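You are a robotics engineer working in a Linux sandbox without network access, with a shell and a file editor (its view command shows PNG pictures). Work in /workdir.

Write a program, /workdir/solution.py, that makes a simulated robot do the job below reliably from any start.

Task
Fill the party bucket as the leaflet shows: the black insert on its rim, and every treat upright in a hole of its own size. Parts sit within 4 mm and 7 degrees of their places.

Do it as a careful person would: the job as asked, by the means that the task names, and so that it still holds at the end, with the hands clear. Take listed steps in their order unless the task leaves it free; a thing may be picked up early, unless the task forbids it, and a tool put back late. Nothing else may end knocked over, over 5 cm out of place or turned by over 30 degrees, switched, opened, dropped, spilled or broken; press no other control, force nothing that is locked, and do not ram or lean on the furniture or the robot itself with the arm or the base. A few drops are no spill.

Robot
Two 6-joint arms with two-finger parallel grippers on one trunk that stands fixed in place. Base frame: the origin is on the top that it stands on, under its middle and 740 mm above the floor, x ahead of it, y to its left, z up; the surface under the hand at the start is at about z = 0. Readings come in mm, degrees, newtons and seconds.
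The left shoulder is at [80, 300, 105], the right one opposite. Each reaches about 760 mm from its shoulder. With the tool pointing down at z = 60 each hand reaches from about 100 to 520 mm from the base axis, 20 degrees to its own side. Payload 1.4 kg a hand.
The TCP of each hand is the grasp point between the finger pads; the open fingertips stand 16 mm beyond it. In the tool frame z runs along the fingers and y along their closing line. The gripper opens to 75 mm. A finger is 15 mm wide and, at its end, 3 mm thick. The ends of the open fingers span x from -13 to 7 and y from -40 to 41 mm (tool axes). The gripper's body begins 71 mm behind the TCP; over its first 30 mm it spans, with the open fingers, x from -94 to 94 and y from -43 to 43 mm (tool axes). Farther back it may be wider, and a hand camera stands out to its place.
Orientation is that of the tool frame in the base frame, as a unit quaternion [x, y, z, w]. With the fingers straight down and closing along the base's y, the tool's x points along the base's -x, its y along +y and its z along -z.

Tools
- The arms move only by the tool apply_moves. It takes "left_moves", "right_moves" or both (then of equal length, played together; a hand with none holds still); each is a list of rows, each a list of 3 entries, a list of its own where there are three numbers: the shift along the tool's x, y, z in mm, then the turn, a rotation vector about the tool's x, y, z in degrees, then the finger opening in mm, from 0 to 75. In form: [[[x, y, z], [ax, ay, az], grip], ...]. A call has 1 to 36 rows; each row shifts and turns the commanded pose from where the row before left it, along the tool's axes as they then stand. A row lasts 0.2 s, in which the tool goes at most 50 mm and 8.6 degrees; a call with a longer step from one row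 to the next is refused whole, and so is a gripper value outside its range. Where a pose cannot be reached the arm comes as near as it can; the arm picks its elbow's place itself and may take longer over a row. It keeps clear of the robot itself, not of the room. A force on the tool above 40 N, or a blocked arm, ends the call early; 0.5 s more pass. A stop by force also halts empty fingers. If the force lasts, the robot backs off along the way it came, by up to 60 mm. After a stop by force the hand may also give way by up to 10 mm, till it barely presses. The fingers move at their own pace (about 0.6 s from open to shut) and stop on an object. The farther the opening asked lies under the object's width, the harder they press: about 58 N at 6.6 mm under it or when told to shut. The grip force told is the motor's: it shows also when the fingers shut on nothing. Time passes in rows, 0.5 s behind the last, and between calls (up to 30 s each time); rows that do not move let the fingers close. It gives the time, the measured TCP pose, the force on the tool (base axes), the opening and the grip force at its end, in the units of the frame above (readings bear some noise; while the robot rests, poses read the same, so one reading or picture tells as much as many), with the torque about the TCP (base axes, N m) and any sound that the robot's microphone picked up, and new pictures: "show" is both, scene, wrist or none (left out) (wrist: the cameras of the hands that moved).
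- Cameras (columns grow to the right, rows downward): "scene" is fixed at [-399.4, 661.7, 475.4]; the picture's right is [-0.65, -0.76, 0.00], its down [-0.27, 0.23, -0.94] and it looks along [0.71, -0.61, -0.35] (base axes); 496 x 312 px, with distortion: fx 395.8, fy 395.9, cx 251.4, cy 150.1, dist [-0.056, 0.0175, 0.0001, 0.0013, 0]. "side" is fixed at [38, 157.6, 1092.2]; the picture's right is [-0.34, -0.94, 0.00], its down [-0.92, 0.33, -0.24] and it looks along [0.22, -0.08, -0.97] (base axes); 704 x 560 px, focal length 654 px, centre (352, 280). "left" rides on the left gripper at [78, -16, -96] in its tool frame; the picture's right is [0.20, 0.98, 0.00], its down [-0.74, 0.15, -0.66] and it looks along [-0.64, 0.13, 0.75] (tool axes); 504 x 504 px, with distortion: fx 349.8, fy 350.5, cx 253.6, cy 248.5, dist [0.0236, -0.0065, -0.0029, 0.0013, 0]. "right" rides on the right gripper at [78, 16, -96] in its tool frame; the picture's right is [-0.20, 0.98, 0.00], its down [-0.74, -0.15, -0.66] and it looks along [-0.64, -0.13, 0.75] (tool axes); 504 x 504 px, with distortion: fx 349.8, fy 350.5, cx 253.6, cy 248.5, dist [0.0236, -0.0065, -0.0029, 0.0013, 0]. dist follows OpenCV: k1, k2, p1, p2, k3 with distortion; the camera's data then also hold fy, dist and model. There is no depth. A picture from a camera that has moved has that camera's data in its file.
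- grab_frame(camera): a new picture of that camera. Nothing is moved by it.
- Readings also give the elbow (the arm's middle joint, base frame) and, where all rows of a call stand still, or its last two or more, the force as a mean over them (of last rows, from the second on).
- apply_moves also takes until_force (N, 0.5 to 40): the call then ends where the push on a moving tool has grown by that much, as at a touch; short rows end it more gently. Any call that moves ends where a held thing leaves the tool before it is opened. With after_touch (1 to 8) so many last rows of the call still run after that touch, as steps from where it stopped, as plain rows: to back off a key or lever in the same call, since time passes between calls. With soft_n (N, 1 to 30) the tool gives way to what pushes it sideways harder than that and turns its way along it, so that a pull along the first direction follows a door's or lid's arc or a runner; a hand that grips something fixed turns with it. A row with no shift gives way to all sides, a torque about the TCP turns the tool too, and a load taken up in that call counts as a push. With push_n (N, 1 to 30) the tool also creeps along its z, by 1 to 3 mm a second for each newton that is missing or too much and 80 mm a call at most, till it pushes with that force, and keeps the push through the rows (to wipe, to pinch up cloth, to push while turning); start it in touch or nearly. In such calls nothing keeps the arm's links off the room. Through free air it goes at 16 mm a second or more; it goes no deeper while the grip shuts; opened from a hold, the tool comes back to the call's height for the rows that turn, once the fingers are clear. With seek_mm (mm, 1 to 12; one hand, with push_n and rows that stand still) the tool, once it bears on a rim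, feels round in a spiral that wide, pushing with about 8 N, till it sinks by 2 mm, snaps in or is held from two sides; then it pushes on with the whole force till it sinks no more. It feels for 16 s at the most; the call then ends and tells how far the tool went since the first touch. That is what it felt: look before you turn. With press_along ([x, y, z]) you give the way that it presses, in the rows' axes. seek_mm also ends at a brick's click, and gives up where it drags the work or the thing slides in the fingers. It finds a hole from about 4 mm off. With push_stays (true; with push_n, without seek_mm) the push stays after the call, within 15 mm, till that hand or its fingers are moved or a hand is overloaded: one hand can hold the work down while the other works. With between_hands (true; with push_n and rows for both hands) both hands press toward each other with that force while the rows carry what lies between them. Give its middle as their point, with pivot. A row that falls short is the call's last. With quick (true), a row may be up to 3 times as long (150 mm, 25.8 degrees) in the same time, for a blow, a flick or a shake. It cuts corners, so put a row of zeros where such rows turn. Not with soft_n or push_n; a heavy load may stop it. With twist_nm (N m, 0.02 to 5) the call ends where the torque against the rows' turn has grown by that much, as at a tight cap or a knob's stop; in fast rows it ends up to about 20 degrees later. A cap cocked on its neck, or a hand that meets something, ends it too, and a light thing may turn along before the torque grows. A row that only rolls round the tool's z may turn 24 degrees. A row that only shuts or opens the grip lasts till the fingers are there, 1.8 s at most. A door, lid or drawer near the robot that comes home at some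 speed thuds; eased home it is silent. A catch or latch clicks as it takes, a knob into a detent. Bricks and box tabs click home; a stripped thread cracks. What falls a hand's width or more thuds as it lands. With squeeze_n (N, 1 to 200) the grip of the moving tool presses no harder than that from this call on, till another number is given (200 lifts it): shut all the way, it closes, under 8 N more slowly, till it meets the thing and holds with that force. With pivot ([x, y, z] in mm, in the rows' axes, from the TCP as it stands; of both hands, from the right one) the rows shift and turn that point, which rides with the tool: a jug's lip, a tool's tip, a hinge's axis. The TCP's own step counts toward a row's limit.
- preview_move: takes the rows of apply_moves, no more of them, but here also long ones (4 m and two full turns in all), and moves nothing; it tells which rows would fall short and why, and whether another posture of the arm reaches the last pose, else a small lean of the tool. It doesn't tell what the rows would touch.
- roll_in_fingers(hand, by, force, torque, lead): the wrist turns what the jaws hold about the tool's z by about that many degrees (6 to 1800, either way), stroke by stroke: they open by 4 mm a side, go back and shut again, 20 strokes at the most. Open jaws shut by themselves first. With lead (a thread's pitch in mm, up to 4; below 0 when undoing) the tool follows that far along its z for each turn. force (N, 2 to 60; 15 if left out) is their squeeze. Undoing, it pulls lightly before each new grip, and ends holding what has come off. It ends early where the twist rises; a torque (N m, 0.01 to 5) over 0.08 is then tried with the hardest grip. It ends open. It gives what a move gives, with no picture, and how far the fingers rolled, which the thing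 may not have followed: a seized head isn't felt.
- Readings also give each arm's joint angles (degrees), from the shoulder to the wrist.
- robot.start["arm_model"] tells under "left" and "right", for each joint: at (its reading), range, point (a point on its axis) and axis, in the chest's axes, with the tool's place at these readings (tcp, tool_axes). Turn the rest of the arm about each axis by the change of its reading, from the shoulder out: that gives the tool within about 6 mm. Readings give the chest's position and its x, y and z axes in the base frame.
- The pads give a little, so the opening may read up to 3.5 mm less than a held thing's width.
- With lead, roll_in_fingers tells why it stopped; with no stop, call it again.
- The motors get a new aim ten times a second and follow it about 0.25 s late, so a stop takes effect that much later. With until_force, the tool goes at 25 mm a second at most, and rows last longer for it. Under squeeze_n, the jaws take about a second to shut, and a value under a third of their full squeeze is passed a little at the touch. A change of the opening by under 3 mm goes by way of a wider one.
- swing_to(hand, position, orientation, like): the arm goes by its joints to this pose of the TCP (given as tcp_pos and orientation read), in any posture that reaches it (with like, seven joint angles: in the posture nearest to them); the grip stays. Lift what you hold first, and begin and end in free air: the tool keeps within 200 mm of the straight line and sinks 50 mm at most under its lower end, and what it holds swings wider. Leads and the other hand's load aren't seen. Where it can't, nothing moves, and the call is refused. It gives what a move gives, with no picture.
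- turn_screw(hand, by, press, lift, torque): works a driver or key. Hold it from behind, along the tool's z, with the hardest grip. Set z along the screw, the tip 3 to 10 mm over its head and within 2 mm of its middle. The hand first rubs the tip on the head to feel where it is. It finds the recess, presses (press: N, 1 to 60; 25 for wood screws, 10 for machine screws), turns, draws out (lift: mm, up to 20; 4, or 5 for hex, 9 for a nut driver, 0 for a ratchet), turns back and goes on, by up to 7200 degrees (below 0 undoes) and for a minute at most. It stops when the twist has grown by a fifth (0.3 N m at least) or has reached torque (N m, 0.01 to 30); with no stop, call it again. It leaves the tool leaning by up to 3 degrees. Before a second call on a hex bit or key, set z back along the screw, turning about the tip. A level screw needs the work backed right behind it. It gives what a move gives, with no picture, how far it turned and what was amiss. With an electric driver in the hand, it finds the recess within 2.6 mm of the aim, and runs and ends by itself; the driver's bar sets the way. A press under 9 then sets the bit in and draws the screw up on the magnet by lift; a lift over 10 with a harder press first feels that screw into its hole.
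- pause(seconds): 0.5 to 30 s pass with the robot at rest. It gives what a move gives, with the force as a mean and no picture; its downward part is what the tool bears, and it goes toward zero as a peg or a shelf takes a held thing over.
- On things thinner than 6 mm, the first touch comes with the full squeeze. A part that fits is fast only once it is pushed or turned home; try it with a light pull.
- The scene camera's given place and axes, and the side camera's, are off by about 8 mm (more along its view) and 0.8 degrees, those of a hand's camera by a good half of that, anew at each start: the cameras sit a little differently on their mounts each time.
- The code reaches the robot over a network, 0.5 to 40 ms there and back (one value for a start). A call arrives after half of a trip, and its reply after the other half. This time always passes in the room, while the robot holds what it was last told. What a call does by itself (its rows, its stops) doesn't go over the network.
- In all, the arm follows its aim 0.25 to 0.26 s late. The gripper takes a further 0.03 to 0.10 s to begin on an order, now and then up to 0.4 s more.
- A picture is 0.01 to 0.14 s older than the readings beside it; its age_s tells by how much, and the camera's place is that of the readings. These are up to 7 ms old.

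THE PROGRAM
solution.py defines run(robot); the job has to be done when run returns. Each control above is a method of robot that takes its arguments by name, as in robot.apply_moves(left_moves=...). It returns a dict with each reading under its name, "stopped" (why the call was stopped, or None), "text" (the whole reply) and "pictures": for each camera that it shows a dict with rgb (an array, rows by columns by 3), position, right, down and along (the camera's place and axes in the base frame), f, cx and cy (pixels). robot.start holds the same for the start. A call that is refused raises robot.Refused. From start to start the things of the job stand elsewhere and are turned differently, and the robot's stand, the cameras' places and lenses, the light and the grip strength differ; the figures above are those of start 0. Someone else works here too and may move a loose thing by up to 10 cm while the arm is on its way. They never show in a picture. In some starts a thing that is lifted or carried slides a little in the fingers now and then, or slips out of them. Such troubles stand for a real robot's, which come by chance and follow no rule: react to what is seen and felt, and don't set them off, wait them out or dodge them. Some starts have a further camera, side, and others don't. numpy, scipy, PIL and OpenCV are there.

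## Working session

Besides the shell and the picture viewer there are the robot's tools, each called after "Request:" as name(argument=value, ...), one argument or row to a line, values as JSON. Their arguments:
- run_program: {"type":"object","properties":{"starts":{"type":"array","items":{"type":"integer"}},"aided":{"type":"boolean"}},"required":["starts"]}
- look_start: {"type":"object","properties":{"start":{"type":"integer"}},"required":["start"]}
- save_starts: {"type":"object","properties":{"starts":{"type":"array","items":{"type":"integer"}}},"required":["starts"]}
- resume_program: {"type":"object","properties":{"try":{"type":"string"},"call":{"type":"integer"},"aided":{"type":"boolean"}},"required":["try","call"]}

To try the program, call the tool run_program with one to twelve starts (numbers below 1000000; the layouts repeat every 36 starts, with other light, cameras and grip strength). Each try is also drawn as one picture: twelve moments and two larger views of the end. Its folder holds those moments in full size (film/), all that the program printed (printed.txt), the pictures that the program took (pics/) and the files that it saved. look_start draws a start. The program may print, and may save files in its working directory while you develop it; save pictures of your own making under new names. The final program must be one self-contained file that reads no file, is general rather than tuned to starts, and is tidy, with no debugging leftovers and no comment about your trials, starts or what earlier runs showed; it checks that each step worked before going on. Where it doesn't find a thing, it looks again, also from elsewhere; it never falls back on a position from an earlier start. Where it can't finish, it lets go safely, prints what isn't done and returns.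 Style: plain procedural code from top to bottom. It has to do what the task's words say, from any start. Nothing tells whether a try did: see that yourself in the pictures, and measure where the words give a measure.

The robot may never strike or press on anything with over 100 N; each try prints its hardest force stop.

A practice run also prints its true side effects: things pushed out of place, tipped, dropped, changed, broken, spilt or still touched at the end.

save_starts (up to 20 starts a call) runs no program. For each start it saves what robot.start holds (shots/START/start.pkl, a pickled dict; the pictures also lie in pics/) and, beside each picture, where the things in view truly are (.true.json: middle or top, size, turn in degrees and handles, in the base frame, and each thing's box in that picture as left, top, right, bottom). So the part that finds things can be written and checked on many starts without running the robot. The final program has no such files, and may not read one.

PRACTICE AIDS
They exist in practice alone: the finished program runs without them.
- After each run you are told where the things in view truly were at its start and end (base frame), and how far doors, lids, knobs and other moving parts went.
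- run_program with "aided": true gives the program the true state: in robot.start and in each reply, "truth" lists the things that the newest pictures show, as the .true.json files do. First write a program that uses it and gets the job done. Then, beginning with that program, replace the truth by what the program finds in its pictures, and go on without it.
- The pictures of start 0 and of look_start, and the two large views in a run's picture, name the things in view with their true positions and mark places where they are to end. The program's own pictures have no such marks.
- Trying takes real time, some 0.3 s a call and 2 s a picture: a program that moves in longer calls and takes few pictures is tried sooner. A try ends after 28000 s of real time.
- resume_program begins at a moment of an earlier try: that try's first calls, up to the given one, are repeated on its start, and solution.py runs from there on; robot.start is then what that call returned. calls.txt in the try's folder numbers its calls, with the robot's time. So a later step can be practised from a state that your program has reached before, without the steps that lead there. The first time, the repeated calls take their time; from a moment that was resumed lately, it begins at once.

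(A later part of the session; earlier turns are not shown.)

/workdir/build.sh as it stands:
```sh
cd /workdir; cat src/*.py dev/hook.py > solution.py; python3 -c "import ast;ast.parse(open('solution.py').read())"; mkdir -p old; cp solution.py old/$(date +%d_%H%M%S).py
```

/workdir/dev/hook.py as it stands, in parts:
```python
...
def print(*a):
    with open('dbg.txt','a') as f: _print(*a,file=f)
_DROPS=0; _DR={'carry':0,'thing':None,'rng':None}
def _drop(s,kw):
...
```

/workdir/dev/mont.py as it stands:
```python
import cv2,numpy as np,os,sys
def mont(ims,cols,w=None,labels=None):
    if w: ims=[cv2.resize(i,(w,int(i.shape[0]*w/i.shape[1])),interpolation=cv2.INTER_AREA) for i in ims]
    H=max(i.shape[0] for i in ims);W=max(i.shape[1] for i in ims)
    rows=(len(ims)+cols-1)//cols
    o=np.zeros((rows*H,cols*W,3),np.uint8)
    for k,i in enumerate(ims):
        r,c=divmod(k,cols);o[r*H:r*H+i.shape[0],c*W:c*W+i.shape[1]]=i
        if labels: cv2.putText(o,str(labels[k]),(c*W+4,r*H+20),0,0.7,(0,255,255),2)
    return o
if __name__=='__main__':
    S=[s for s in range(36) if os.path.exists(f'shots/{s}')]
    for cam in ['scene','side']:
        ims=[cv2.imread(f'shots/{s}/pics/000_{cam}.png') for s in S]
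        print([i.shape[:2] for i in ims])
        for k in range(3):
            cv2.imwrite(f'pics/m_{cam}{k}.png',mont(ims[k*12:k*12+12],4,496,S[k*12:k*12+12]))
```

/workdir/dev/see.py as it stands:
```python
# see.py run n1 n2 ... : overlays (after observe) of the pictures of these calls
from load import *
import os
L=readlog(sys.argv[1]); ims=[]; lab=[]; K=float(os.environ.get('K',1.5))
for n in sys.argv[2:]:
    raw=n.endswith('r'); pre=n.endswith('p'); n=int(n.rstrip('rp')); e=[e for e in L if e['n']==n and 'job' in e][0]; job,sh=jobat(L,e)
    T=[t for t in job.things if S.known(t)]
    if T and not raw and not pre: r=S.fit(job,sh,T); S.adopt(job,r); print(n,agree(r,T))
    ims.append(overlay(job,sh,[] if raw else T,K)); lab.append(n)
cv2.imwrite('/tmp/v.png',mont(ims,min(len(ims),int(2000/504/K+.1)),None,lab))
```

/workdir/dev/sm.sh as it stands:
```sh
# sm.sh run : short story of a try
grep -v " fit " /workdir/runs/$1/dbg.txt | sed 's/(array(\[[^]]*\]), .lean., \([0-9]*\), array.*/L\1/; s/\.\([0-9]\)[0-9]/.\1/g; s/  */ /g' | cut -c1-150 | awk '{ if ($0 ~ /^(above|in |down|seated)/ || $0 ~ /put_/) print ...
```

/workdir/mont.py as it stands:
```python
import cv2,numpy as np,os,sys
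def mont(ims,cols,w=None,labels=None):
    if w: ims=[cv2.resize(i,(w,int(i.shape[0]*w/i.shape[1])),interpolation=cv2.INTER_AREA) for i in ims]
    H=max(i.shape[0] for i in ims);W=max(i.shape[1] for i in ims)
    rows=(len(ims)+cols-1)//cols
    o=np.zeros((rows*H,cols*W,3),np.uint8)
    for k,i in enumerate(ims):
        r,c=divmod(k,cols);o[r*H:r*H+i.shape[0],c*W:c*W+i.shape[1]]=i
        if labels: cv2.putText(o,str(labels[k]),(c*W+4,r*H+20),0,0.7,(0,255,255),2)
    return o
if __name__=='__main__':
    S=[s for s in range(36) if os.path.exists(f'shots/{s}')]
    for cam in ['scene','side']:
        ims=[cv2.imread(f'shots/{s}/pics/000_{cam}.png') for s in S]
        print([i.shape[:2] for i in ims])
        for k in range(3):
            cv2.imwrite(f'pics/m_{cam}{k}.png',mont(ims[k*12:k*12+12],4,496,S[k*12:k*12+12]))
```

```bash
cd /workdir/dev && export OMP_NUM_THREADS=1 OPENBLAS_NUM_THREADS=1; K=1.3 python see.py 021_start66 327p 330r 339r 326 329 338
```

```text
326 buc23:0.78 ins127:1.00/0.75 blo55:1.00 lol35:1.00 lol21:0.86 lol8:1.00 swe44:0.73 swe42:0.86 bub15:0.73 s=3.5
329 buc23:0.74 ins117:1.00/0.69 blo53:1.00 lol35:0.94 lol13:0.92 lol11:1.00 swe44:0.73 swe42:0.81 bub9:0.78 s=2.1
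338 buc25:0.76 ins130:0.98/0.71 blo53:1.00 lol35:0.91 lol25:0.92 lol18:0.89 swe44:0.70 swe42:0.81 bub16:0.69 s=5.8
```

View /tmp/v.png

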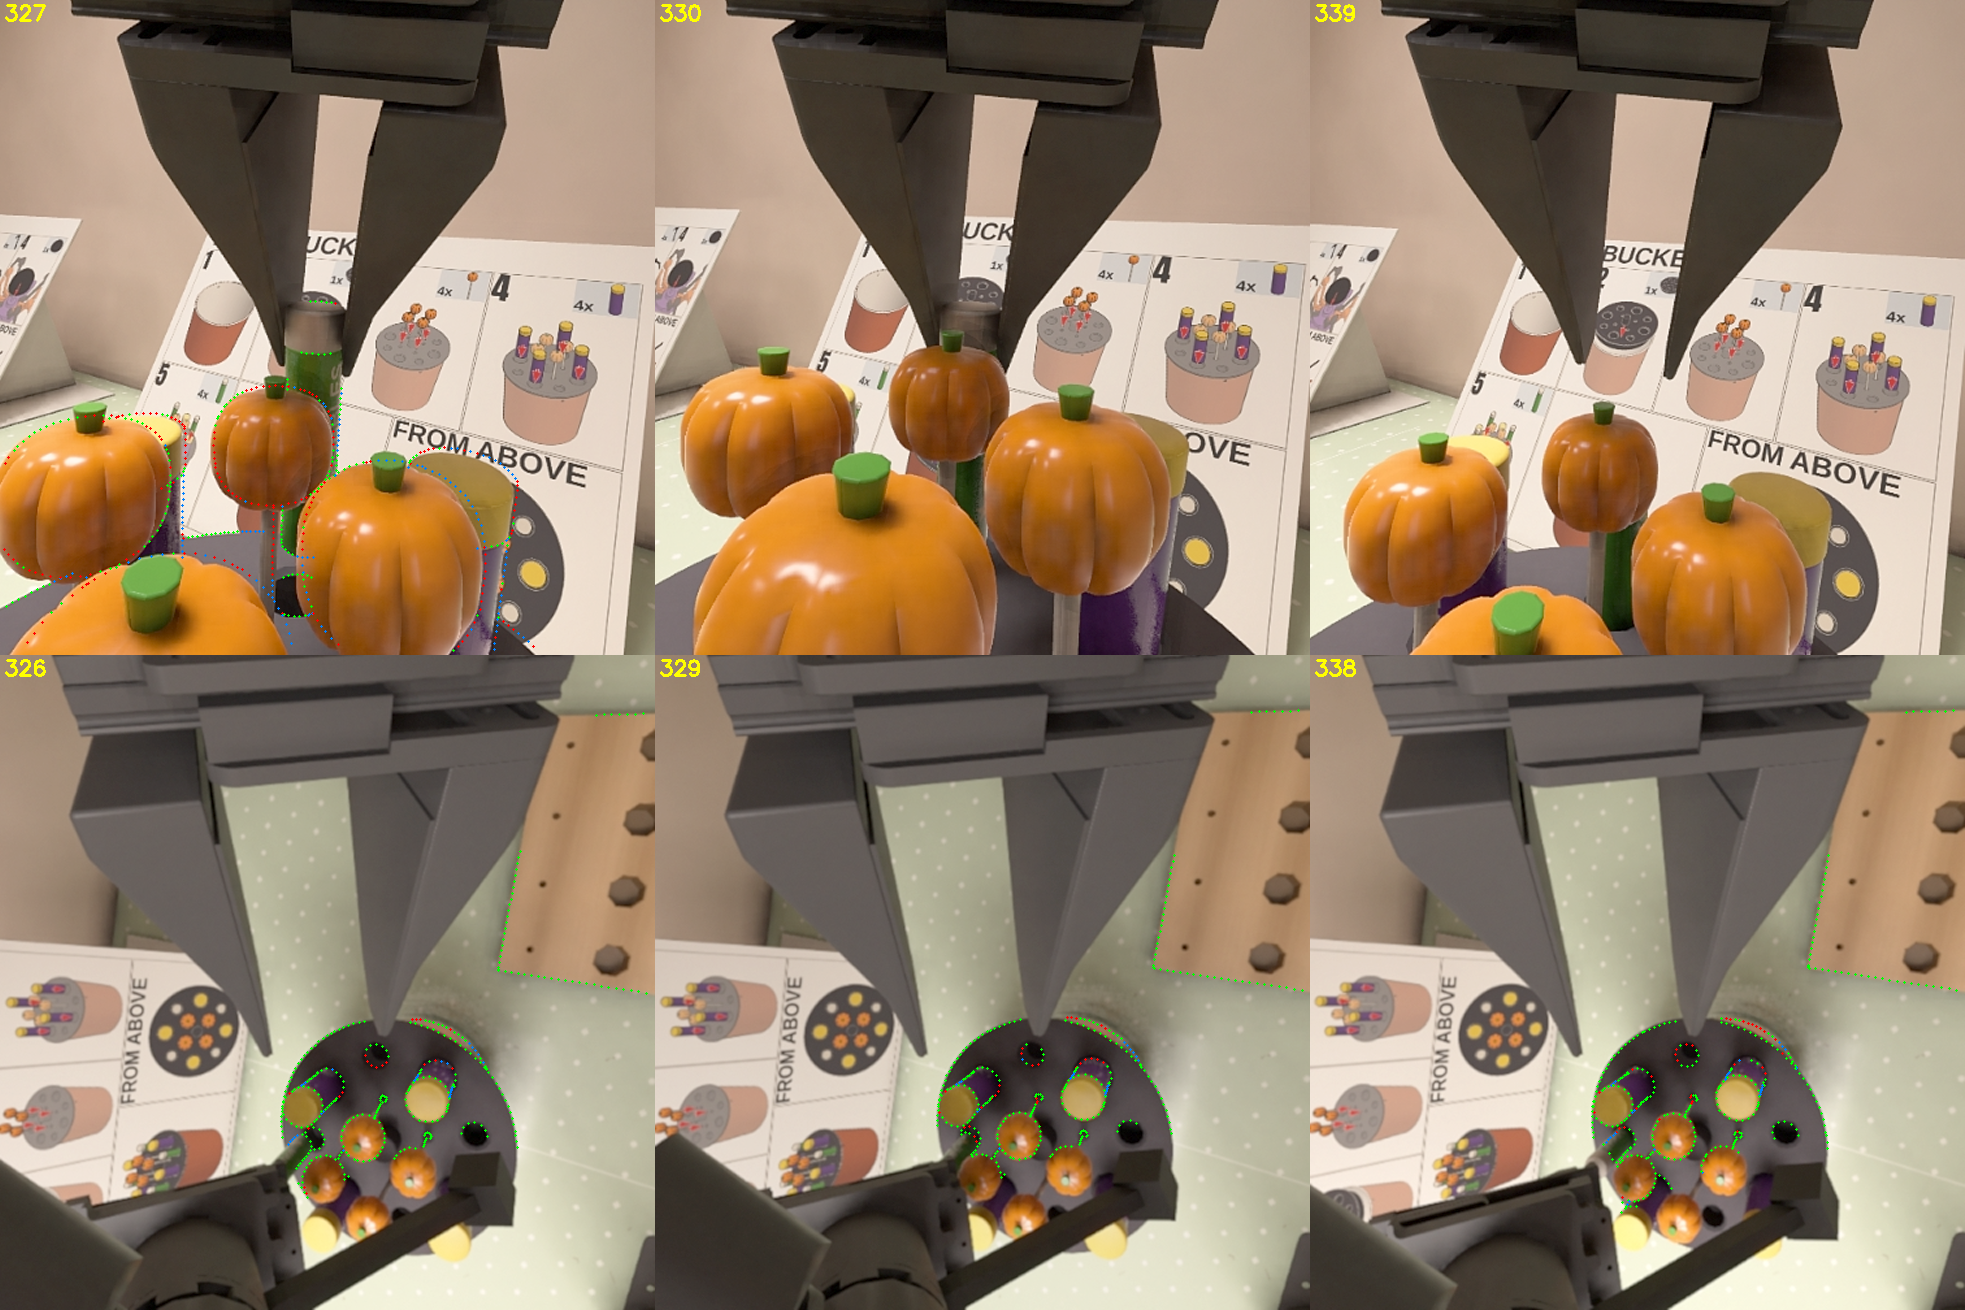

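```bash
cd /workdir/dev && export OMP_NUM_THREADS=1 OPENBLAS_NUM_THREADS=1; cat slides.py; python slides.py $(cd ../runs; ls -d 021_*) 2>&1 | cut -c1-200 | tail -40; grep -n -B12 -A8 "REFIT 328" ../runs/021_start33/dbg.txt | cut -c1-150
```

```text
# slides.py run... : per carry, the held thing's estimated shift in the fingers at its last picture
from load import *
for run in sys.argv[1:]:
    L=pickle.load(open(f'/workdir/runs/{run}/log.pkl','rb')); out={}
    for e in L:
        if 'job' not in e: continue
        for k,t in enumerate(e['job']['things']):
            if isinstance(t['parent'],str):
                st=e['job']['state'][t['state']]; P=t['nominal']@S.frame(st[:3],st[3:]); g=P[:3]@(0,0,S.GRIP_HEIGHT[t['kind']],1)
                d=P[:3,:3].T@(g-S.GRIP_POINT); out[k]=f"{t['kind'][0]}{d[0]:+.0f},{d[2]:+.0f},{st[4]:+.0f}"
    print(run[4:],' '.join(out.values()))
start12 i+1,+0,+0 l-1,+3,+0 l+1,+1,+0 l-1,+3,-1 l+3,+2,-0 s+1,+1,-1 s+0,+1,-0 s+1,+2,-1 s-0,+2,-1 b+1,+2,+1 b+0,+2,-0 b+1,+2,-1 b-0,+1,-3
start3 i+1,+1,+0 l+1,-2,-16 l+3,-1,-1 l+4,+0,+2 l+3,+1,+2 s-1,+0,-0 s-1,-2,-0 s+0,+1,+0 s-1,+0,-0 b-3,+1,-2 b+0,+3,-1 b-3,+1,-0 b-2,+2,-1
start33 i+1,-0,+0 l-3,+1,-2 l-3,+1,-1 l+2,+0,+1 l+3,+1,+2 s-0,+1,+0 s+3,-1,+0 s-1,+0,-0 s-0,+0,-1 b+0,+3,-0 b+1,+1,+1 b+2,+0,+0 b+0,+1,-2
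start49 i-0,-0,-1 l+4,+2,-1 l+3,+0,+2 l+3,+4,-0 l+1,-1,+0 s-1,+0,-0 s+1,-2,-0 s-0,+2,-1 s-1,-1,-1 b+1,+2,+0 b-1,+2,-0 b-1,+0,-0 b+2,+1,-0
start59 i-0,+0,-1 l+3,-2,+0 l+4,+2,-1 l+3,-1,+0 l-1,+1,+1 s+1,+1,-0 s+1,+3,-1 s-1,+3,-0 s-0,+0,-0 b+0,+3,-0 b-0,-0,-1 b+0,+2,+2 b+1,+0,+0
start61 i+1,-1,+0 l+3,+2,-1 l+2,-0,+1 l+1,+3,-1 l+2,-0,+1 s+1,-1,-0 s+1,+0,-1 s-1,-0,-1 s-1,+3,+0 b-4,+5,-2 b-1,+1,-1 b+3,+1,+1 b+1,+3,-0
start62 i+0,+0,+1 l+3,-2,+15 l+3,+1,-0 l+3,+2,-0 l+3,+0,+1 s+2,+2,-1 s-1,+1,-1 s+1,+4,-1 s+3,+2,+0 b+1,+2,+6 b+3,-0,-0 b-1,+2,-0 b+2,+5,-0
start63 i+0,+2,-1 l+4,+2,+1 l-1,-1,+0 l+4,+1,+0 l+2,+2,+0 s-1,+2,-1 s+0,+1,-1 s-1,+1,-0 s+1,-0,-1 b+3,+4,+0 b-3,+3,-8 b+1,+3,-1 b-2,+2,-1
start64 i-1,-1,-1 l+3,-0,+1 l+1,+2,+0 l-2,+0,-1 l+3,-1,+1 s-0,+3,-1 s+1,-1,-1 s+1,+1,-1 s+1,+3,-0 b-0,+1,-0 b-1,-0,-1 b-0,+2,+0 b-2,+3,-2
start65 i-0,-1,-0 l+4,-0,-0 l+3,-2,+1 l+3,+0,+1 l-1,-1,-1 s+1,-1,+0 s+1,+1,-1 s-0,+0,-0 s-0,-1,-0 b-0,+1,-0 b-0,+2,-0 b+1,+2,+0 b+1,+0,+1
start66 i+0,+0,+1 l+2,+2,+0 l+5,+1,-9 l+3,+1,+1 l+4,+2,+1 s+0,+1,-1 s+1,+0,-1 s+1,+1,-16 s+1,+3,-0 b-1,+1,+3 b-3,+2,-2 b+1,+3,-1 b+0,+1,+1
start68 i+0,+0,+1 l+1,-0,+0 l+3,+1,+1 l+3,+1,+0 l+3,-0,+1 s-0,+1,-1 s-0,-1,-1 s+0,+2,-1 s-1,+1,-0 b-2,+3,-1 b-2,+1,-1 b+1,+2,+1 b+0,+2,-0
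159-  [303] r fit blo135:0.99 s=1.5
160-[312] t=482 put_treat right insert 0 352.5
161-  [314] r fit ins18:0.94 blo19:0.74 swe109:0.72 s=1.7
162-  [317] l fit buc50:0.78 ins91:1.00/1.00 swe8:0.12 blo64:0.98 swe62:0.81 s=1.8
163-  [318] r fit ins77:0.88/0.97 blo27:0.93 swe84:0.58 s=1.7
164-  [322] l fit buc48:0.75 ins86:1.00/1.00 swe8:0.12 blo63:0.97 swe53:0.72 s=0.9
165-  [323] r fit ins110:0.96/0.97 blo30:0.87 swe80:0.54 s=1.4
166-above [ 0.32  0.24 25.71]
167-in [ 0.59 -0.86 13.25]
168-  [328] l fit buc47:0.77 ins83:1.00/0.95 swe8:0.12 blo63:0.98 swe28:0.57 s=1.8
169-  [328] r fit ins152:0.82/0.89 blo28:0.93 swe41:0.37 s=1.4
170-  [328] r fit ins152:0.82/0.88 blo28:0.93 s=1.3
171:  REFIT 328 sweet tube [  0.31   3.45 -10.77] [-0.19  0.2   0.76] 44 0.75
172-down [ 0.04  3.23 -2.74]
173-  [331] l fit buc48:0.79 ins90:1.00/0.96 swe8:0.12 blo63:0.97 s=1.5
174-  [332] r fit ins72:0.86/0.82 blo31:0.87 s=1.8
175-[332] t=514 take right bubble tube1 (array([334.42, 109.13,  75.23]), 'lean', 40, array([ 59.,  26.,  90.,  27., -14., -18.]))
176-  [337] r fit blo95:0.99 s=1.5
177-  [339] r fit blo98:0.96 s=1.8
178-[347] t=536 put_treat right insert 2 180.0
179-  [350] r fit ins69:0.81/0.86 blo25:0.72 bub91:0.92 s=2.2
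```

```bash
cd /workdir && sed -i 's/^_DROPS=0/_DROPS=3/' dev/hook.py && sh build.sh && grep -n "^_DROPS" solution.py
```

```text
1574:_DROPS=3; _DR={'carry':0,'thing':None,'rng':None}
```

Request:
run_program(
  starts=[1,2,4,6,12,33],
  aided=true,
)

```text
start 1: the program ran to its end; ended at 1120 s after 579 calls; force stops 0; side effects: none; picture: runs/022_start1/film.png
truly, at the start (base frame, mm): party bucket middle [335.0, 130.0, 72.0], turned -167.0 degrees; treat insert middle [272.0, 408.0, 25.0], turned -67.0 degrees; sweet tube middle [281.0, -39.0, 45.0], turned 76.0 degrees; sweet tube middle [299.0, -94.0, 45.0], turned 113.0 degrees; sweet tube middle [316.0, -149.0, 45.0], turned 150.0 degrees; sweet tube middle [334.0, -204.0, 45.0], turned -173.0 degrees; bubble tube middle [220.0, -58.0, 43.0], turned -72.0 degrees; bubble tube middle [238.0, -113.0, 43.0], turned -35.0 degrees; bubble tube middle [255.0, -169.0, 43.0], turned 2.0 degrees; bubble tube middle [273.0, -224.0, 43.0], turned 39.0 degrees; pumpkin lollipop middle [342.0, -21.0, 54.0], turned -136.0 degrees; pumpkin lollipop middle [361.0, -76.0, 54.0], turned -99.0 degrees; pumpkin lollipop middle [379.0, -130.0, 54.0], turned -62.0 degrees; pumpkin lollipop middle [397.0, -184.0, 54.0], turned -25.0 degrees; ball of twine middle [246.0, -352.0, 36.0], turned -73.0 degrees; treat block middle [308.0, -121.0, 13.0], turned -72.0 degrees
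truly, at the end (base frame, mm): party bucket middle [322.0, 141.0, 72.0], turned -173.0 degrees; treat insert middle [322.0, 142.0, 144.0], turned -127.0 degrees; sweet tube middle [274.0, 178.0, 163.0], turned 103.0 degrees; sweet tube middle [369.0, 106.0, 163.0], turned 145.0 degrees; sweet tube middle [358.0, 190.0, 163.0], turned 147.0 degrees; sweet tube middle [286.0, 94.0, 163.0], turned 177.0 degrees; bubble tube middle [314.0, 203.0, 161.0], turned -76.0 degrees; bubble tube middle [383.0, 150.0, 161.0], turned 30.0 degrees; bubble tube middle [261.0, 133.0, 161.0], turned 58.0 degrees; bubble tube middle [464.0, -64.0, 8.0], turned -34.0 degrees; pumpkin lollipop middle [319.0, 169.0, 173.0], turned -132.0 degrees; pumpkin lollipop middle [295.0, 136.0, 173.0], turned -80.0 degrees; pumpkin lollipop middle [326.0, 114.0, 173.0], turned -43.0 degrees; pumpkin lollipop middle [350.0, 147.0, 173.0], turned -151.0 degrees; ball of twine middle [246.0, -352.0, 36.0], turned -73.0 degrees; treat block middle [307.0, -121.0, 13.0], turned -72.0 degrees

start 2: the program ran to its end; ended at 216 s after 89 calls; force stops 0; side effects: none; picture: runs/022_start2/film.png
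truly, at the start (base frame, mm): party bucket middle [318.0, 125.0, 72.0], turned -180.0 degrees; treat insert middle [336.0, 354.0, 25.0], turned -72.0 degrees; sweet tube middle [355.0, -19.0, 45.0], turned 53.0 degrees; sweet tube middle [350.0, -77.0, 45.0], turned 90.0 degrees; sweet tube middle [345.0, -135.0, 45.0], turned 127.0 degrees; sweet tube middle [340.0, -192.0, 45.0], turned 164.0 degrees; bubble tube middle [291.0, -14.0, 43.0], turned -95.0 degrees; bubble tube middle [286.0, -71.0, 43.0], turned -58.0 degrees; bubble tube middle [281.0, -129.0, 43.0], turned -21.0 degrees; bubble tube middle [276.0, -187.0, 43.0], turned 16.0 degrees; pumpkin lollipop middle [418.0, -26.0, 54.0], turned -159.0 degrees; pumpkin lollipop middle [414.0, -84.0, 54.0], turned -122.0 degrees; pumpkin lollipop middle [410.0, -141.0, 54.0], turned -85.0 degrees; pumpkin lollipop middle [405.0, -198.0, 54.0], turned -48.0 degrees; ball of twine middle [255.0, -286.0, 36.0], turned -85.0 degrees; leaflet middle [593.0, 396.0, 133.0], turned -98.0 degrees
truly, at the end (base frame, mm): party bucket middle [319.0, 125.0, 72.0], turned -180.0 degrees; treat insert middle [320.0, 125.0, 144.0], turned -121.0 degrees; sweet tube middle [355.0, -19.0, 45.0], turned 53.0 degrees; sweet tube middle [350.0, -77.0, 45.0], turned 90.0 degrees; sweet tube middle [345.0, -135.0, 45.0], turned 127.0 degrees; sweet tube middle [340.0, -192.0, 45.0], turned 164.0 degrees; bubble tube middle [291.0, -14.0, 43.0], turned -95.0 degrees; bubble tube middle [286.0, -71.0, 43.0], turned -58.0 degrees; bubble tube middle [281.0, -129.0, 43.0], turned -21.0 degrees; bubble tube middle [276.0, -187.0, 43.0], turned 16.0 degrees; pumpkin lollipop middle [418.0, -26.0, 54.0], turned -159.0 degrees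; pumpkin lollipop middle [414.0, -84.0, 54.0], turned -122.0 degrees; pumpkin lollipop middle [349.0, 152.0, 154.0], turned -103.0 degrees; pumpkin lollipop middle [405.0, -198.0, 54.0], turned -48.0 degrees; ball of twine middle [255.0, -286.0, 36.0], turned -85.0 degrees; treat block middle [347.0, -106.0, 13.0], turned -95.0 degrees

start 4: the program ran to its end; ended at 1066 s after 581 calls; force stops 4, the hardest at 51 N; side effects: none; picture: runs/022_start4/film.png
truly, at the start (base frame, mm): party bucket middle [295.0, 125.0, 72.0], turned 180.0 degrees; treat insert middle [334.0, 338.0, 25.0], turned -77.0 degrees; sweet tube middle [355.0, -17.0, 45.0], turned 65.0 degrees; sweet tube middle [362.0, -75.0, 45.0], turned 102.0 degrees; sweet tube middle [368.0, -132.0, 45.0], turned 139.0 degrees; sweet tube middle [375.0, -190.0, 45.0], turned 176.0 degrees; bubble tube middle [291.0, -25.0, 43.0], turned -83.0 degrees; bubble tube middle [298.0, -82.0, 43.0], turned -46.0 degrees; bubble tube middle [305.0, -140.0, 43.0], turned -9.0 degrees; bubble tube middle [312.0, -197.0, 43.0], turned 28.0 degrees; pumpkin lollipop middle [418.0, -11.0, 54.0], turned -147.0 degrees; pumpkin lollipop middle [426.0, -69.0, 54.0], turned -110.0 degrees; pumpkin lollipop middle [434.0, -125.0, 54.0], turned -73.0 degrees; pumpkin lollipop middle [441.0, -182.0, 54.0], turned -36.0 degrees; ball of twine middle [321.0, -343.0, 36.0], turned -101.0 degrees; leaflet middle [572.0, 276.0, 133.0], turned -90.0 degrees
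truly, at the end (base frame, mm): party bucket middle [284.0, 121.0, 72.0], turned -173.0 degrees; treat insert middle [283.0, 121.0, 144.0], turned -110.0 degrees; sweet tube middle [227.0, 142.0, 163.0], turned 38.0 degrees; sweet tube middle [339.0, 100.0, 163.0], turned 112.0 degrees; sweet tube middle [304.0, 177.0, 163.0], turned 149.0 degrees; sweet tube middle [262.0, 65.0, 163.0], turned -139.0 degrees; bubble tube middle [308.0, 65.0, 161.0], turned -26.0 degrees; bubble tube middle [299.0, -82.0, 43.0], turned -46.0 degrees; bubble tube middle [322.0, 113.0, 184.0], turned -3.0 degrees; bubble tube middle [212.0, -16.0, 8.0], turned 19.0 degrees; pumpkin lollipop middle [296.0, 93.0, 173.0], turned -158.0 degrees; pumpkin lollipop middle [308.0, 135.0, 173.0], turned -109.0 degrees; pumpkin lollipop middle [255.0, 107.0, 173.0], turned -26.0 degrees; pumpkin lollipop middle [269.0, 145.0, 173.0], turned 18.0 degrees; ball of twine middle [321.0, -343.0, 36.0], turned -101.0 degrees; treat block middle [366.0, -103.0, 13.0], turned -83.0 degrees

start 6: the program ran to its end; ended at 468 s after 188 calls; force stops 1, the hardest at 43 N; side effects: none; picture: runs/022_start6/film.png
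truly, at the start (base frame, mm): party bucket middle [300.0, 139.0, 72.0], turned 177.0 degrees; treat insert middle [307.0, 392.0, 25.0], turned -86.0 degrees; sweet tube middle [345.0, -46.0, 45.0], turned 52.0 degrees; sweet tube middle [339.0, -104.0, 45.0], turned 89.0 degrees; sweet tube middle [333.0, -162.0, 45.0], turned 126.0 degrees; sweet tube middle [327.0, -219.0, 45.0], turned 163.0 degrees; bubble tube middle [282.0, -39.0, 43.0], turned -96.0 degrees; bubble tube middle [275.0, -97.0, 43.0], turned -59.0 degrees; bubble tube middle [269.0, -155.0, 43.0], turned -22.0 degrees; bubble tube middle [263.0, -212.0, 43.0], turned 15.0 degrees; pumpkin lollipop middle [408.0, -55.0, 54.0], turned -160.0 degrees; pumpkin lollipop middle [403.0, -112.0, 54.0], turned -123.0 degrees; pumpkin lollipop middle [398.0, -169.0, 54.0], turned -86.0 degrees; pumpkin lollipop middle [392.0, -226.0, 54.0], turned -49.0 degrees; leaflet middle [549.0, 266.0, 133.0], turned -93.0 degrees; ball of twine middle [264.0, -330.0, 36.0], turned -117.0 degrees
truly, at the end (base frame, mm): party bucket middle [438.0, 104.0, 72.0], turned -176.0 degrees; treat insert middle [439.0, 105.0, 144.0], turned -145.0 degrees; sweet tube middle [345.0, -47.0, 45.0], turned 52.0 degrees; sweet tube middle [339.0, -104.0, 45.0], turned 88.0 degrees; sweet tube middle [333.0, -162.0, 45.0], turned 118.0 degrees; sweet tube middle [327.0, -220.0, 45.0], turned 163.0 degrees; bubble tube middle [282.0, -40.0, 43.0], turned -96.0 degrees; bubble tube middle [275.0, -97.0, 43.0], turned -59.0 degrees; bubble tube middle [269.0, -155.0, 43.0], turned -22.0 degrees; bubble tube middle [263.0, -213.0, 43.0], turned 15.0 degrees; pumpkin lollipop middle [407.0, -55.0, 54.0], turned -160.0 degrees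; pumpkin lollipop middle [404.0, -113.0, 54.0], turned -123.0 degrees; pumpkin lollipop middle [399.0, -168.0, 54.0], turned -87.0 degrees; pumpkin lollipop middle [373.0, -183.0, 34.0], turned -21.0 degrees; ball of twine middle [264.0, -330.0, 36.0], turned -117.0 degrees; treat block middle [336.0, -133.0, 13.0], turned -96.0 degrees

start 12: the program ran to its end; ended at 633 s after 277 calls; force stops 0; side effects: none; picture: runs/022_start12/film.png
truly, at the start (base frame, mm): party bucket middle [288.0, -74.0, 72.0], turned 176.0 degrees; treat insert middle [198.0, 139.0, 25.0], turned -86.0 degrees; sweet tube middle [298.0, -221.0, 45.0], turned 56.0 degrees; sweet tube middle [296.0, -279.0, 45.0], turned 93.0 degrees; sweet tube middle [295.0, -337.0, 45.0], turned 130.0 degrees; sweet tube middle [293.0, -395.0, 45.0], turned 167.0 degrees; bubble tube middle [234.0, -219.0, 43.0], turned -92.0 degrees; bubble tube middle [232.0, -277.0, 43.0], turned -55.0 degrees; bubble tube middle [231.0, -335.0, 43.0], turned -18.0 degrees; bubble tube middle [229.0, -393.0, 43.0], turned 19.0 degrees; pumpkin lollipop middle [362.0, -224.0, 54.0], turned -156.0 degrees; pumpkin lollipop middle [361.0, -282.0, 54.0], turned -119.0 degrees; pumpkin lollipop middle [360.0, -339.0, 54.0], turned -82.0 degrees; pumpkin lollipop middle [359.0, -396.0, 54.0], turned -45.0 degrees; long leg middle [369.0, 406.0, 37.0], turned -90.0 degrees; treat block middle [296.0, -308.0, 13.0], turned -92.0 degrees
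truly, at the end (base frame, mm): party bucket middle [302.0, -64.0, 72.0], turned -180.0 degrees; treat insert middle [304.0, -64.0, 144.0], turned -105.0 degrees; sweet tube middle [298.0, -221.0, 45.0], turned 56.0 degrees; sweet tube middle [296.0, -279.0, 45.0], turned 93.0 degrees; sweet tube middle [295.0, -337.0, 45.0], turned 130.0 degrees; sweet tube middle [293.0, -395.0, 45.0], turned 167.0 degrees; bubble tube middle [234.0, -219.0, 43.0], turned -92.0 degrees; bubble tube middle [232.0, -277.0, 43.0], turned -55.0 degrees; bubble tube middle [231.0, -335.0, 43.0], turned -18.0 degrees; bubble tube middle [229.0, -393.0, 43.0], turned 19.0 degrees; pumpkin lollipop middle [358.0, -68.0, 154.0], turned -79.0 degrees; pumpkin lollipop middle [277.0, -79.0, 173.0], turned -64.0 degrees; pumpkin lollipop middle [316.0, -101.0, 163.0], turned -70.0 degrees; pumpkin lollipop middle [359.0, -396.0, 54.0], turned -45.0 degrees; long leg middle [323.0, 406.0, 37.0], turned -90.0 degrees; short leg middle [277.0, 414.0, 35.0], turned -90.0 degrees

start 33: the program ran to its end; ended at 296 s after 125 calls; force stops 0; side effects: party sweets is still touched; party bucket is still touched; treat insert is still touched; picture: runs/022_start33/film.png
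truly, at the start (base frame, mm): party bucket middle [217.0, -90.0, 72.0], turned -8.0 degrees; treat insert middle [297.0, -351.0, 25.0], turned 68.0 degrees; sweet tube middle [262.0, 52.0, 45.0], turned -123.0 degrees; sweet tube middle [263.0, 110.0, 45.0], turned -86.0 degrees; sweet tube middle [263.0, 168.0, 45.0], turned -49.0 degrees; sweet tube middle [264.0, 226.0, 45.0], turned -12.0 degrees; bubble tube middle [326.0, 51.0, 43.0], turned 89.0 degrees; bubble tube middle [327.0, 109.0, 43.0], turned 126.0 degrees; bubble tube middle [327.0, 167.0, 43.0], turned 163.0 degrees; bubble tube middle [328.0, 225.0, 43.0], turned -160.0 degrees; pumpkin lollipop middle [198.0, 55.0, 54.0], turned 25.0 degrees; pumpkin lollipop middle [198.0, 113.0, 54.0], turned 62.0 degrees; pumpkin lollipop middle [198.0, 170.0, 54.0], turned 99.0 degrees; pumpkin lollipop middle [198.0, 227.0, 54.0], turned 136.0 degrees; ball of twine middle [241.0, 352.0, 36.0], turned 75.0 degrees; treat block middle [263.0, 139.0, 13.0], turned 89.0 degrees
truly, at the end (base frame, mm): party bucket middle [238.0, -137.0, 74.0], turned -17.0 degrees; treat insert middle [236.0, -133.0, 146.0], turned 120.0 degrees; sweet tube middle [262.0, 52.0, 45.0], turned -124.0 degrees; sweet tube middle [262.0, 111.0, 45.0], turned -86.0 degrees; sweet tube middle [263.0, 169.0, 45.0], turned -49.0 degrees; sweet tube middle [264.0, 227.0, 45.0], turned -12.0 degrees; bubble tube middle [325.0, 52.0, 43.0], turned 89.0 degrees; bubble tube middle [326.0, 110.0, 43.0], turned 126.0 degrees; bubble tube middle [327.0, 168.0, 43.0], turned 163.0 degrees; bubble tube middle [328.0, 226.0, 43.0], turned -160.0 degrees; pumpkin lollipop middle [196.0, 56.0, 54.0], turned 13.0 degrees; pumpkin lollipop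 middle [197.0, 114.0, 54.0], turned 62.0 degrees; pumpkin lollipop middle [196.0, 170.0, 54.0], turned 99.0 degrees; pumpkin lollipop middle [278.0, 108.0, 34.0], turned 137.0 degrees; treat block middle [262.0, 140.0, 13.0], turned 89.0 degrees; ball of twine middle [241.0, 352.0, 36.0], turned 75.0 degrees
```

```bash
cd /workdir/dev && for s in 2 6 33; do echo "== $s"; sh sm.sh 022_start$s | uniq -c | sed 's/^ *1 //' | cut -c1-170; done
```

```text
== 2

[2] t=3 search
[11] t=37 take left insert L25 | [23] t=53 put_insert left
Trouble: the insert isn't seen over the bucket. | [30] t=69 put_insert left | above [-0.2 -0.9 32.4] [ -0.0 0.2 157.4] | above [ 0.1 0.7 28.1] [ 0.0 -0.0 157.5] | in [-0.
[47] t=91 take left lollipop2 L45 | [60] t=110 put_treat left insert 2 300.0
DROP 63 lollipop
Trouble: the lollipop has left the fingers.
[64] t=120 search_treat lollipop
[78] t=158 take left lollipop L48
Trouble: no free way for the left hand.
[80] t=169 take left lollipop L37
Trouble: no free way for the left hand.
[81] t=176 take left lollipop L46
Trouble: no free way for the left hand.
[82] t=184 take left lollipop L45
Trouble: no free way for the left hand.
[83] t=191 take left lollipop L24
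Trouble: no free way for the left hand.
[84] t=199 take left lollipop L18
 [85] STOP None ['joint 4 at its end (1 is at the shoulder); short by 6.0 mm and 6.0 degrees)']
Trouble: the left hand fell short of its goal.
[86] t=202 take left lollipop L22
Trouble: no free way for the left hand.
[87] t=210 take right lollipop L29
Trouble: no free way for the right hand.
[89] t=216 take left lollipop L48
Trouble: no free way for the left hand.
[89] t=216 take right lollipop L12
Trouble: no free way for the right hand.
[89] t=216 take left lollipop L29
Trouble: no free way for the left hand.
[89] t=216 take left lollipop L16
Trouble: no free way for the left hand.
Not in place: 4 x lollipop, 4 x sweet tube, 4 x bubble tube.
calls 89 t 216.1 real 338 cpu 123
== 6

[2] t=3 search
[11] t=37 take left insert L25 | [23] t=53 put_insert left | above [-0.4 -0.3 30.6] [ 0.5 -0.0 134.9] | above [-0.0 0.2 28.1] [ -0.2 -0.0 134.7] | in [ 4.4 4.1 20.6] [ -1
Trouble: the insert didn't enter the bucket. | [38] t=75 put_insert left | above [ 0.2 -0.9 32.6] [ 0.0 0.4 127.5] | above [ 0.3 -0.1 27.9] [ -0.2 -0.2 127.4] | in [-3.1 
[56] t=98 take right lollipop3 L45 | [69] t=117 put_treat right insert 1 172.5
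DROP 70 lollipop
Trouble: the lollipop has left the fingers.
[71] t=123 search_treat lollipop
[86] t=166 take right lollipop L33
 [95] STOP None ['joint 4 at its end (1 is at the shoulder); short by 7.0 mm and 3.0 degrees)']
Trouble: the right hand fell short of its goal.
[96] t=193 take right lollipop L26
 [110] STOP stopped in row 3 (right hand): the force on the tool passed its limit at 43 N (the readings are from after the stop); the commanded pose i
Trouble: the right hand was stopped: stopped in row 3 (right hand): the force on the tool passed its limit at 43 N (the readings are from after the st
[111] t=210 take left lollipop L32
 [118] STOP None ['joint 6 at its end (1 is at the shoulder); short by 7.0 mm and 5.0 degrees)']
Trouble: the left hand fell short of its goal.
[119] t=230 take right lollipop L37
 [127] STOP None ['oint 4 at its end (1 is at the shoulder); short by 23.0 mm and 6.0 degrees)']
Trouble: the right hand fell short of its goal.
[128] t=259 take left lollipop L45
 [135] STOP None ['joint 6 at its end (1 is at the shoulder); short by 5.0 mm and 6.0 degrees)']
Trouble: the left hand fell short of its goal.
[136] t=292 take left lollipop L34
 [142] STOP None ['joint 6 at its end (1 is at the shoulder); short by 4.0 mm and 3.0 degrees)']
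Trouble: the left hand fell short of its goal.
[143] t=310 take left lollipop L48
Trouble: no free way for the left hand.
[146] t=345 take right lollipop L34
 [154] STOP None ['joint 4 at its end (1 is at the shoulder); short by 5.0 mm and 2.0 degrees)']
Trouble: the right hand fell short of its goal.
[155] t=373 take right lollipop L25
 [163] STOP None ['oint 4 at its end (1 is at the shoulder); short by 16.0 mm and 6.0 degrees)']
Trouble: the right hand fell short of its goal.
[164] t=397 take left lollipop L34
 [169] STOP None ['joint 6 at its end (1 is at the shoulder); short by 5.0 mm and 4.0 degrees)']
Trouble: the left hand fell short of its goal.
[170] t=413 take right lollipop L19
 [175] STOP None ['joint 4 at its end (1 is at the shoulder); short by 9.0 mm and 3.0 degrees)']
Trouble: the right hand fell short of its goal.
[178] t=433 take right lollipop L33
 [187] STOP None ['oint 4 at its end (1 is at the shoulder); short by 16.0 mm and 6.0 degrees)']
Trouble: the right hand fell short of its goal.
Not in place: 4 x lollipop, 4 x sweet tube, 4 x bubble tube.
calls 188 t 468.1 real 548 cpu 143
== 33

[2] t=4 search
[14] t=40 take right insert L25 | [26] t=57 put_insert right | above [ 0.4 -0.1 31.7] [ -0.4 -0.4 -142.4] | above [-0.0 0.4 28.3] [ 0.2 -0.2 -142.5] | in [ 0.2 -0.2 16.8]
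[41] t=80 take right lollipop3 L40 | [56] t=102 put_treat right insert 0 180.0
DROP 57 lollipop
Trouble: the lollipop has left the fingers.
[57] t=109 search_treat lollipop
[85] t=186 take left lollipop L27
Trouble: no free way for the left hand.
[90] t=202 take left lollipop L36
Trouble: no free way for the left hand.
[91] t=210 take left lollipop L44
Trouble: no free way for the left hand.
[92] t=219 take left lollipop L27
Trouble: no free way for the left hand.
[95] t=229 take left lollipop L28
      2 Trouble: the left hand fell short of its goal.
[103] t=242 take left lollipop L43
Trouble: the left hand fell short of its goal.
[106] t=249 take left lollipop L42
Trouble: no free way for the left hand.
[107] t=257 take left lollipop L47
Trouble: no free way for the left hand.
[108] t=261 take left lollipop L47
Trouble: the left hand fell short of its goal.
 [110] STOP None ['joint 4 at its end (1 is at the shoulder); short by 8.0 mm and 0.0 degrees)']
Trouble: the left hand fell short of its goal.
[110] t=267 take left lollipop L30
Trouble: no free way for the left hand.
 [111] STOP None ['joint 4 at its end (1 is at the shoulder); short by 7.0 mm and 0.0 degrees)']
[111] t=274 take left lollipop L35
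Trouble: no free way for the left hand.
 [112] STOP None ['oint 4 at its end (1 is at the shoulder); short by 12.0 mm and 0.0 degrees)']
[112] t=283 take left lollipop L43
 [113] STOP None ['joint 4 at its end (1 is at the shoulder); short by 4.0 mm and 4.0 degrees)']
 [115] STOP None ['joint 4 at its end (1 is at the shoulder); short by 7.0 mm and 2.0 degrees)']
 [116] STOP None ['joint 4 at its end (1 is at the shoulder); short by 4.0 mm and 3.0 degrees)']
 [118] STOP None ['joint 4 at its end (1 is at the shoulder); short by 4.0 mm and 4.0 degrees)']
 [120] STOP None ['joint 4 at its end (1 is at the shoulder); short by 4.0 mm and 3.0 degrees)']
 [121] STOP None ['joint 4 at its end (1 is at the shoulder); short by 4.0 mm and 3.0 degrees)']
 [122] STOP None ['joint 4 at its end (1 is at the shoulder); short by 6.0 mm and 4.0 degrees)']
 [123] STOP None ['joint 4 at its end (1 is at the shoulder); short by 6.0 mm and 4.0 degrees)']
Trouble: the left hand fell short of its goal.
 [125] STOP None ['oint 4 at its end (1 is at the shoulder); short by 12.0 mm and 0.0 degrees)']
Trouble: the left hand fell short of its goal.
[125] t=296 take left lollipop L27
      2 Trouble: no free way for the left hand.
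Not in place: 4 x lollipop, 4 x sweet tube, 4 x bubble tube.
calls 125 t 296.4 real 446 cpu 126
```

```bash
cd /workdir/dev && export OMP_NUM_THREADS=1 OPENBLAS_NUM_THREADS=1; cat > tr2.py <<'E'
# tr2.py run from to name : truth of named things per call, with joints
from load import *
L=pickle.load(open(f'/workdir/runs/{sys.argv[1]}/log.pkl','rb')); seen={}
for e in L[int(sys.argv[2]):int(sys.argv[3])+1]:
    s='left' if 'left_moves' in e['kw'] else 'right'; r=e['r']
    tr=[(t['name'][-8:-4],tuple(int(v) for v in t['centre']),t['tilt']) for t in r.get('truth',[]) if any(n in t['name'] for n in sys.argv[4:])]
    print(e['n'],s[0],'/'.join(e['by'][-4:-2]),len(e['kw'].get(s+'_moves',[])),round(r[s+'_finger_gap']),np.round(r[s+'_tcp_pos']).astype(int),np.round(r[s+'_joint angles']).astype(int),np.round(r[s+'_wrist_force']).astype(int),[t for t in tr if t not in seen]); seen.update({t:1 for t in tr})
E
python tr2.py 022_start6 68 112 lolli bucket | cut -c1-200; grep " take " ../runs/022_start6/dbg.txt | cut -c1-150 | head -5
```

```text
68 r take/rise 5 26 [ 389 -226  113] [  8 -14   0 127  24  77 -13] [0 1 0] [('y bu', (301, 139, 72), 0), ('loll', (408, -55, 54), 2), ('loll', (403, -112, 54), 2), ('loll', (398, -169, 54), 2), ('loll
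69 r take/rise 5 26 [ 388 -226  176] [  8 -14   0 114  38  77 -13] [ 1 -2 -2] [('loll', (390, -225, 141), 2)]
70 r put_treat/travel 15 0 [310 -96 280] [ 34 -14   0  90  58  76 -12] [ 0  1 -1] [('loll', (399, -167, 54), 4), ('loll', (373, -183, 34), 82)]
71 r step_back/rise 3 0 [310 -95 321] [ 34  -8   0  75  68  76 -12] [-3 -1 -3] []
72 r go_to_view/travel 10 0 [ 275 -168  185] [ 10  -9   0 105  71  57   3] [1 0 1] []
73 r look_round/glance 1 0 [ 275 -168  185] [ 10  -9   0 105  71  57   3] [1 1 1] []
74 r rest/travel 11 0 [ 292 -302  363] [ -2 -30   0  84  68  87  -2] [ 0  0 -1] []
75 l go_to_view/travel 13 28 [232  32 249] [39 -6  0 92 65 62 36] [-2  1 -3] []
76 l look_round/glance 1 28 [232  32 249] [39 -6  0 92 65 62 36] [1 1 0] []
77 l go_to_view/travel 15 28 [ 315 -119  162] [ 56  24   0  73  47  73 -35] [-1  3 -2] []
78 l search_treat/glance 1 28 [ 315 -119  162] [ 56  24   0  73  47  73 -35] [0 0 0] []
79 l rest/travel 21 28 [294 297 391] [ -1 -32   0  83  63  87  -3] [-1 -2  0] []
80 r go_to_view/travel 12 0 [ 206 -218  196] [ -8 -31   0 118  80  57  19] [ 1 -1  0] []
81 r look_round/glance 1 0 [ 205 -218  196] [ -9 -31   0 118  80  57  19] [0 0 0] []
82 r rest/travel 12 0 [ 295 -298  363] [ -1 -29   0  84  68  88  -1] [0 2 2] []
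83 l go_to_view/travel 12 28 [248  31 282] [40  1  0 74 76 63 18] [2 0 2] []
84 l look_round/glance 1 28 [247  31 282] [40  1  0 73 76 63 18] [0 0 0] []
85 l go_to_view/travel 7 28 [ 337 -108  172] [43 33  0 63 58 61 58] [-4  4 -2] []
86 l search_treat/glance 1 28 [ 338 -108  172] [42 33  0 63 58 61 58] [-2  1 -1] []
87 l rest/travel 19 28 [296 296 389] [  0 -31   0  82  64  88  -2] [ 0 -1  3] []
88 r take/grip 3 34 [ 294 -298  364] [  0 -30   0  84  68  89  -1] [0 0 0] []
89 r grip/travel 23 34 [540 -95 122] [ 34  58   0  25  87 109 -82] [4 2 0] []
90 r look/glance 1 34 [539 -96 121] [ 34  58   0  25  87 109 -82] [-3 -2 -1] []
91 l go_to_view/travel 14 28 [266 -30 321] [42  3  0 72 63 63 58] [-2  3 -4] []
92 l look/glance 1 28 [266 -29 321] [42  3  0 72 63 63 58] [-1  1  0] []
93 l rest/travel 14 28 [295 297 388] [  0 -31   0  82  64  88  -2] [2 0 3] []
94 r grip/travel 8 34 [351 -87 160] [ 45  19   0  76  82  95 -71] [3 2 1] []
95 r grip/travel 6 34 [ 354 -112  125] [ 44  27   0  74  88  99 -72] [ 0 -1  2] []
96 r step_back/rise 1 34 [ 353 -113  125] [ 44  27   0  74  88  99 -72] [-1 -1 -1] []
97 r grip/travel 3 34 [ 406 -174  146] [ 34  24   0  76  83 108 -78] [-2 -2 -2] []
98 r grip/travel 1 34 [ 413 -193  137] [ 33  24   0  79  82 112 -79] [-1  1  1] []
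99 r look/glance 1 34 [ 413 -192  137] [ 33  24   0  79  82 112 -79] [0 0 0] []
100 r grip/travel 3 34 [ 358 -125  138] [ 44  20   0  82  81 103 -73] [2 2 1] []
101 r grip/travel 3 34 [ 360 -152   86] [ 43  30   0  84  84 109 -68] [-3 -3 -1] []
102 r look/glance 1 34 [ 360 -151   86] [ 43  30   0  84  83 109 -68] [ 0 -1 -1] []
103 r grip/settle 3 34 [ 366 -149   77] [ 42  31   0  84  81 109 -69] [1 1 7] []
104 r grip/settle 2 34 [ 366 -149   75] [ 42  30   0  86  79 110 -69] [ 0 -2  9] []
105 r grip/settle 2 34 [ 365 -148   75] [ 43  30   0  86  79 110 -69] [ 0  0 12] []
106 r grip/settle 2 34 [ 364 -148   74] [ 43  30   0  86  79 110 -68] [ 0  0 18] [('loll', (399, -168, 54), 4)]
107 r grip/settle 2 34 [ 363 -149   72] [ 43  30   0  86  79 110 -69] [ 1  0 20] []
108 r grip/settle 1 34 [ 362 -149   70] [ 43  31   0  86  79 110 -68] [ 0  1 26] [('loll', (403, -112, 54), 3)]
109 r take/grip 3 34 [ 361 -149   66] [ 43  30   0  87  78 109 -69] [ 2  3 27] []
110 r grip/settle 3 34 [ 364 -147   74] [ 43  29   0  87  78 110 -68] [-1  1  6] [('loll', (403, -113, 54), 3)]
111 r step_back/rise 3 34 [ 362 -149  103] [ 43  29   0  81  86 110 -68] [-2 -2 -1] []
112 r rest/travel 2 34 [ 350 -142  130] [ 45  22   0  84  82 111 -60] [ 0 -1  0] []
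[11] t=37 take left insert (array([291.05, 385.8 ,  46.79]), 'lean', 25, array([ 21., -17., 138.,  34.,  -1.,  -1.]))
[56] t=98 take right lollipop3 (array([ 388.33, -224.1 ,   92.74]), 'lean', 45, array([  9., -13., 133.,  17.,  11.,  11.]))
[86] t=166 take right lollipop (array([ 360.77, -147.5 ,   44.53]), 'lean', 33, array([ 42.,  43.,  76.,  89., -17.,  73.]))
[96] t=193 take right lollipop (array([ 359.47, -148.11,   45.09]), 'lean', 26, array([ 44.,  32.,  90.,  74., -21.,  67.]))
[111] t=210 take left lollipop (array([ 356.25, -149.1 ,   45.51]), 'lean', 32, array([-59.,  30.,  97.,  23.,  14., 157.]))
```

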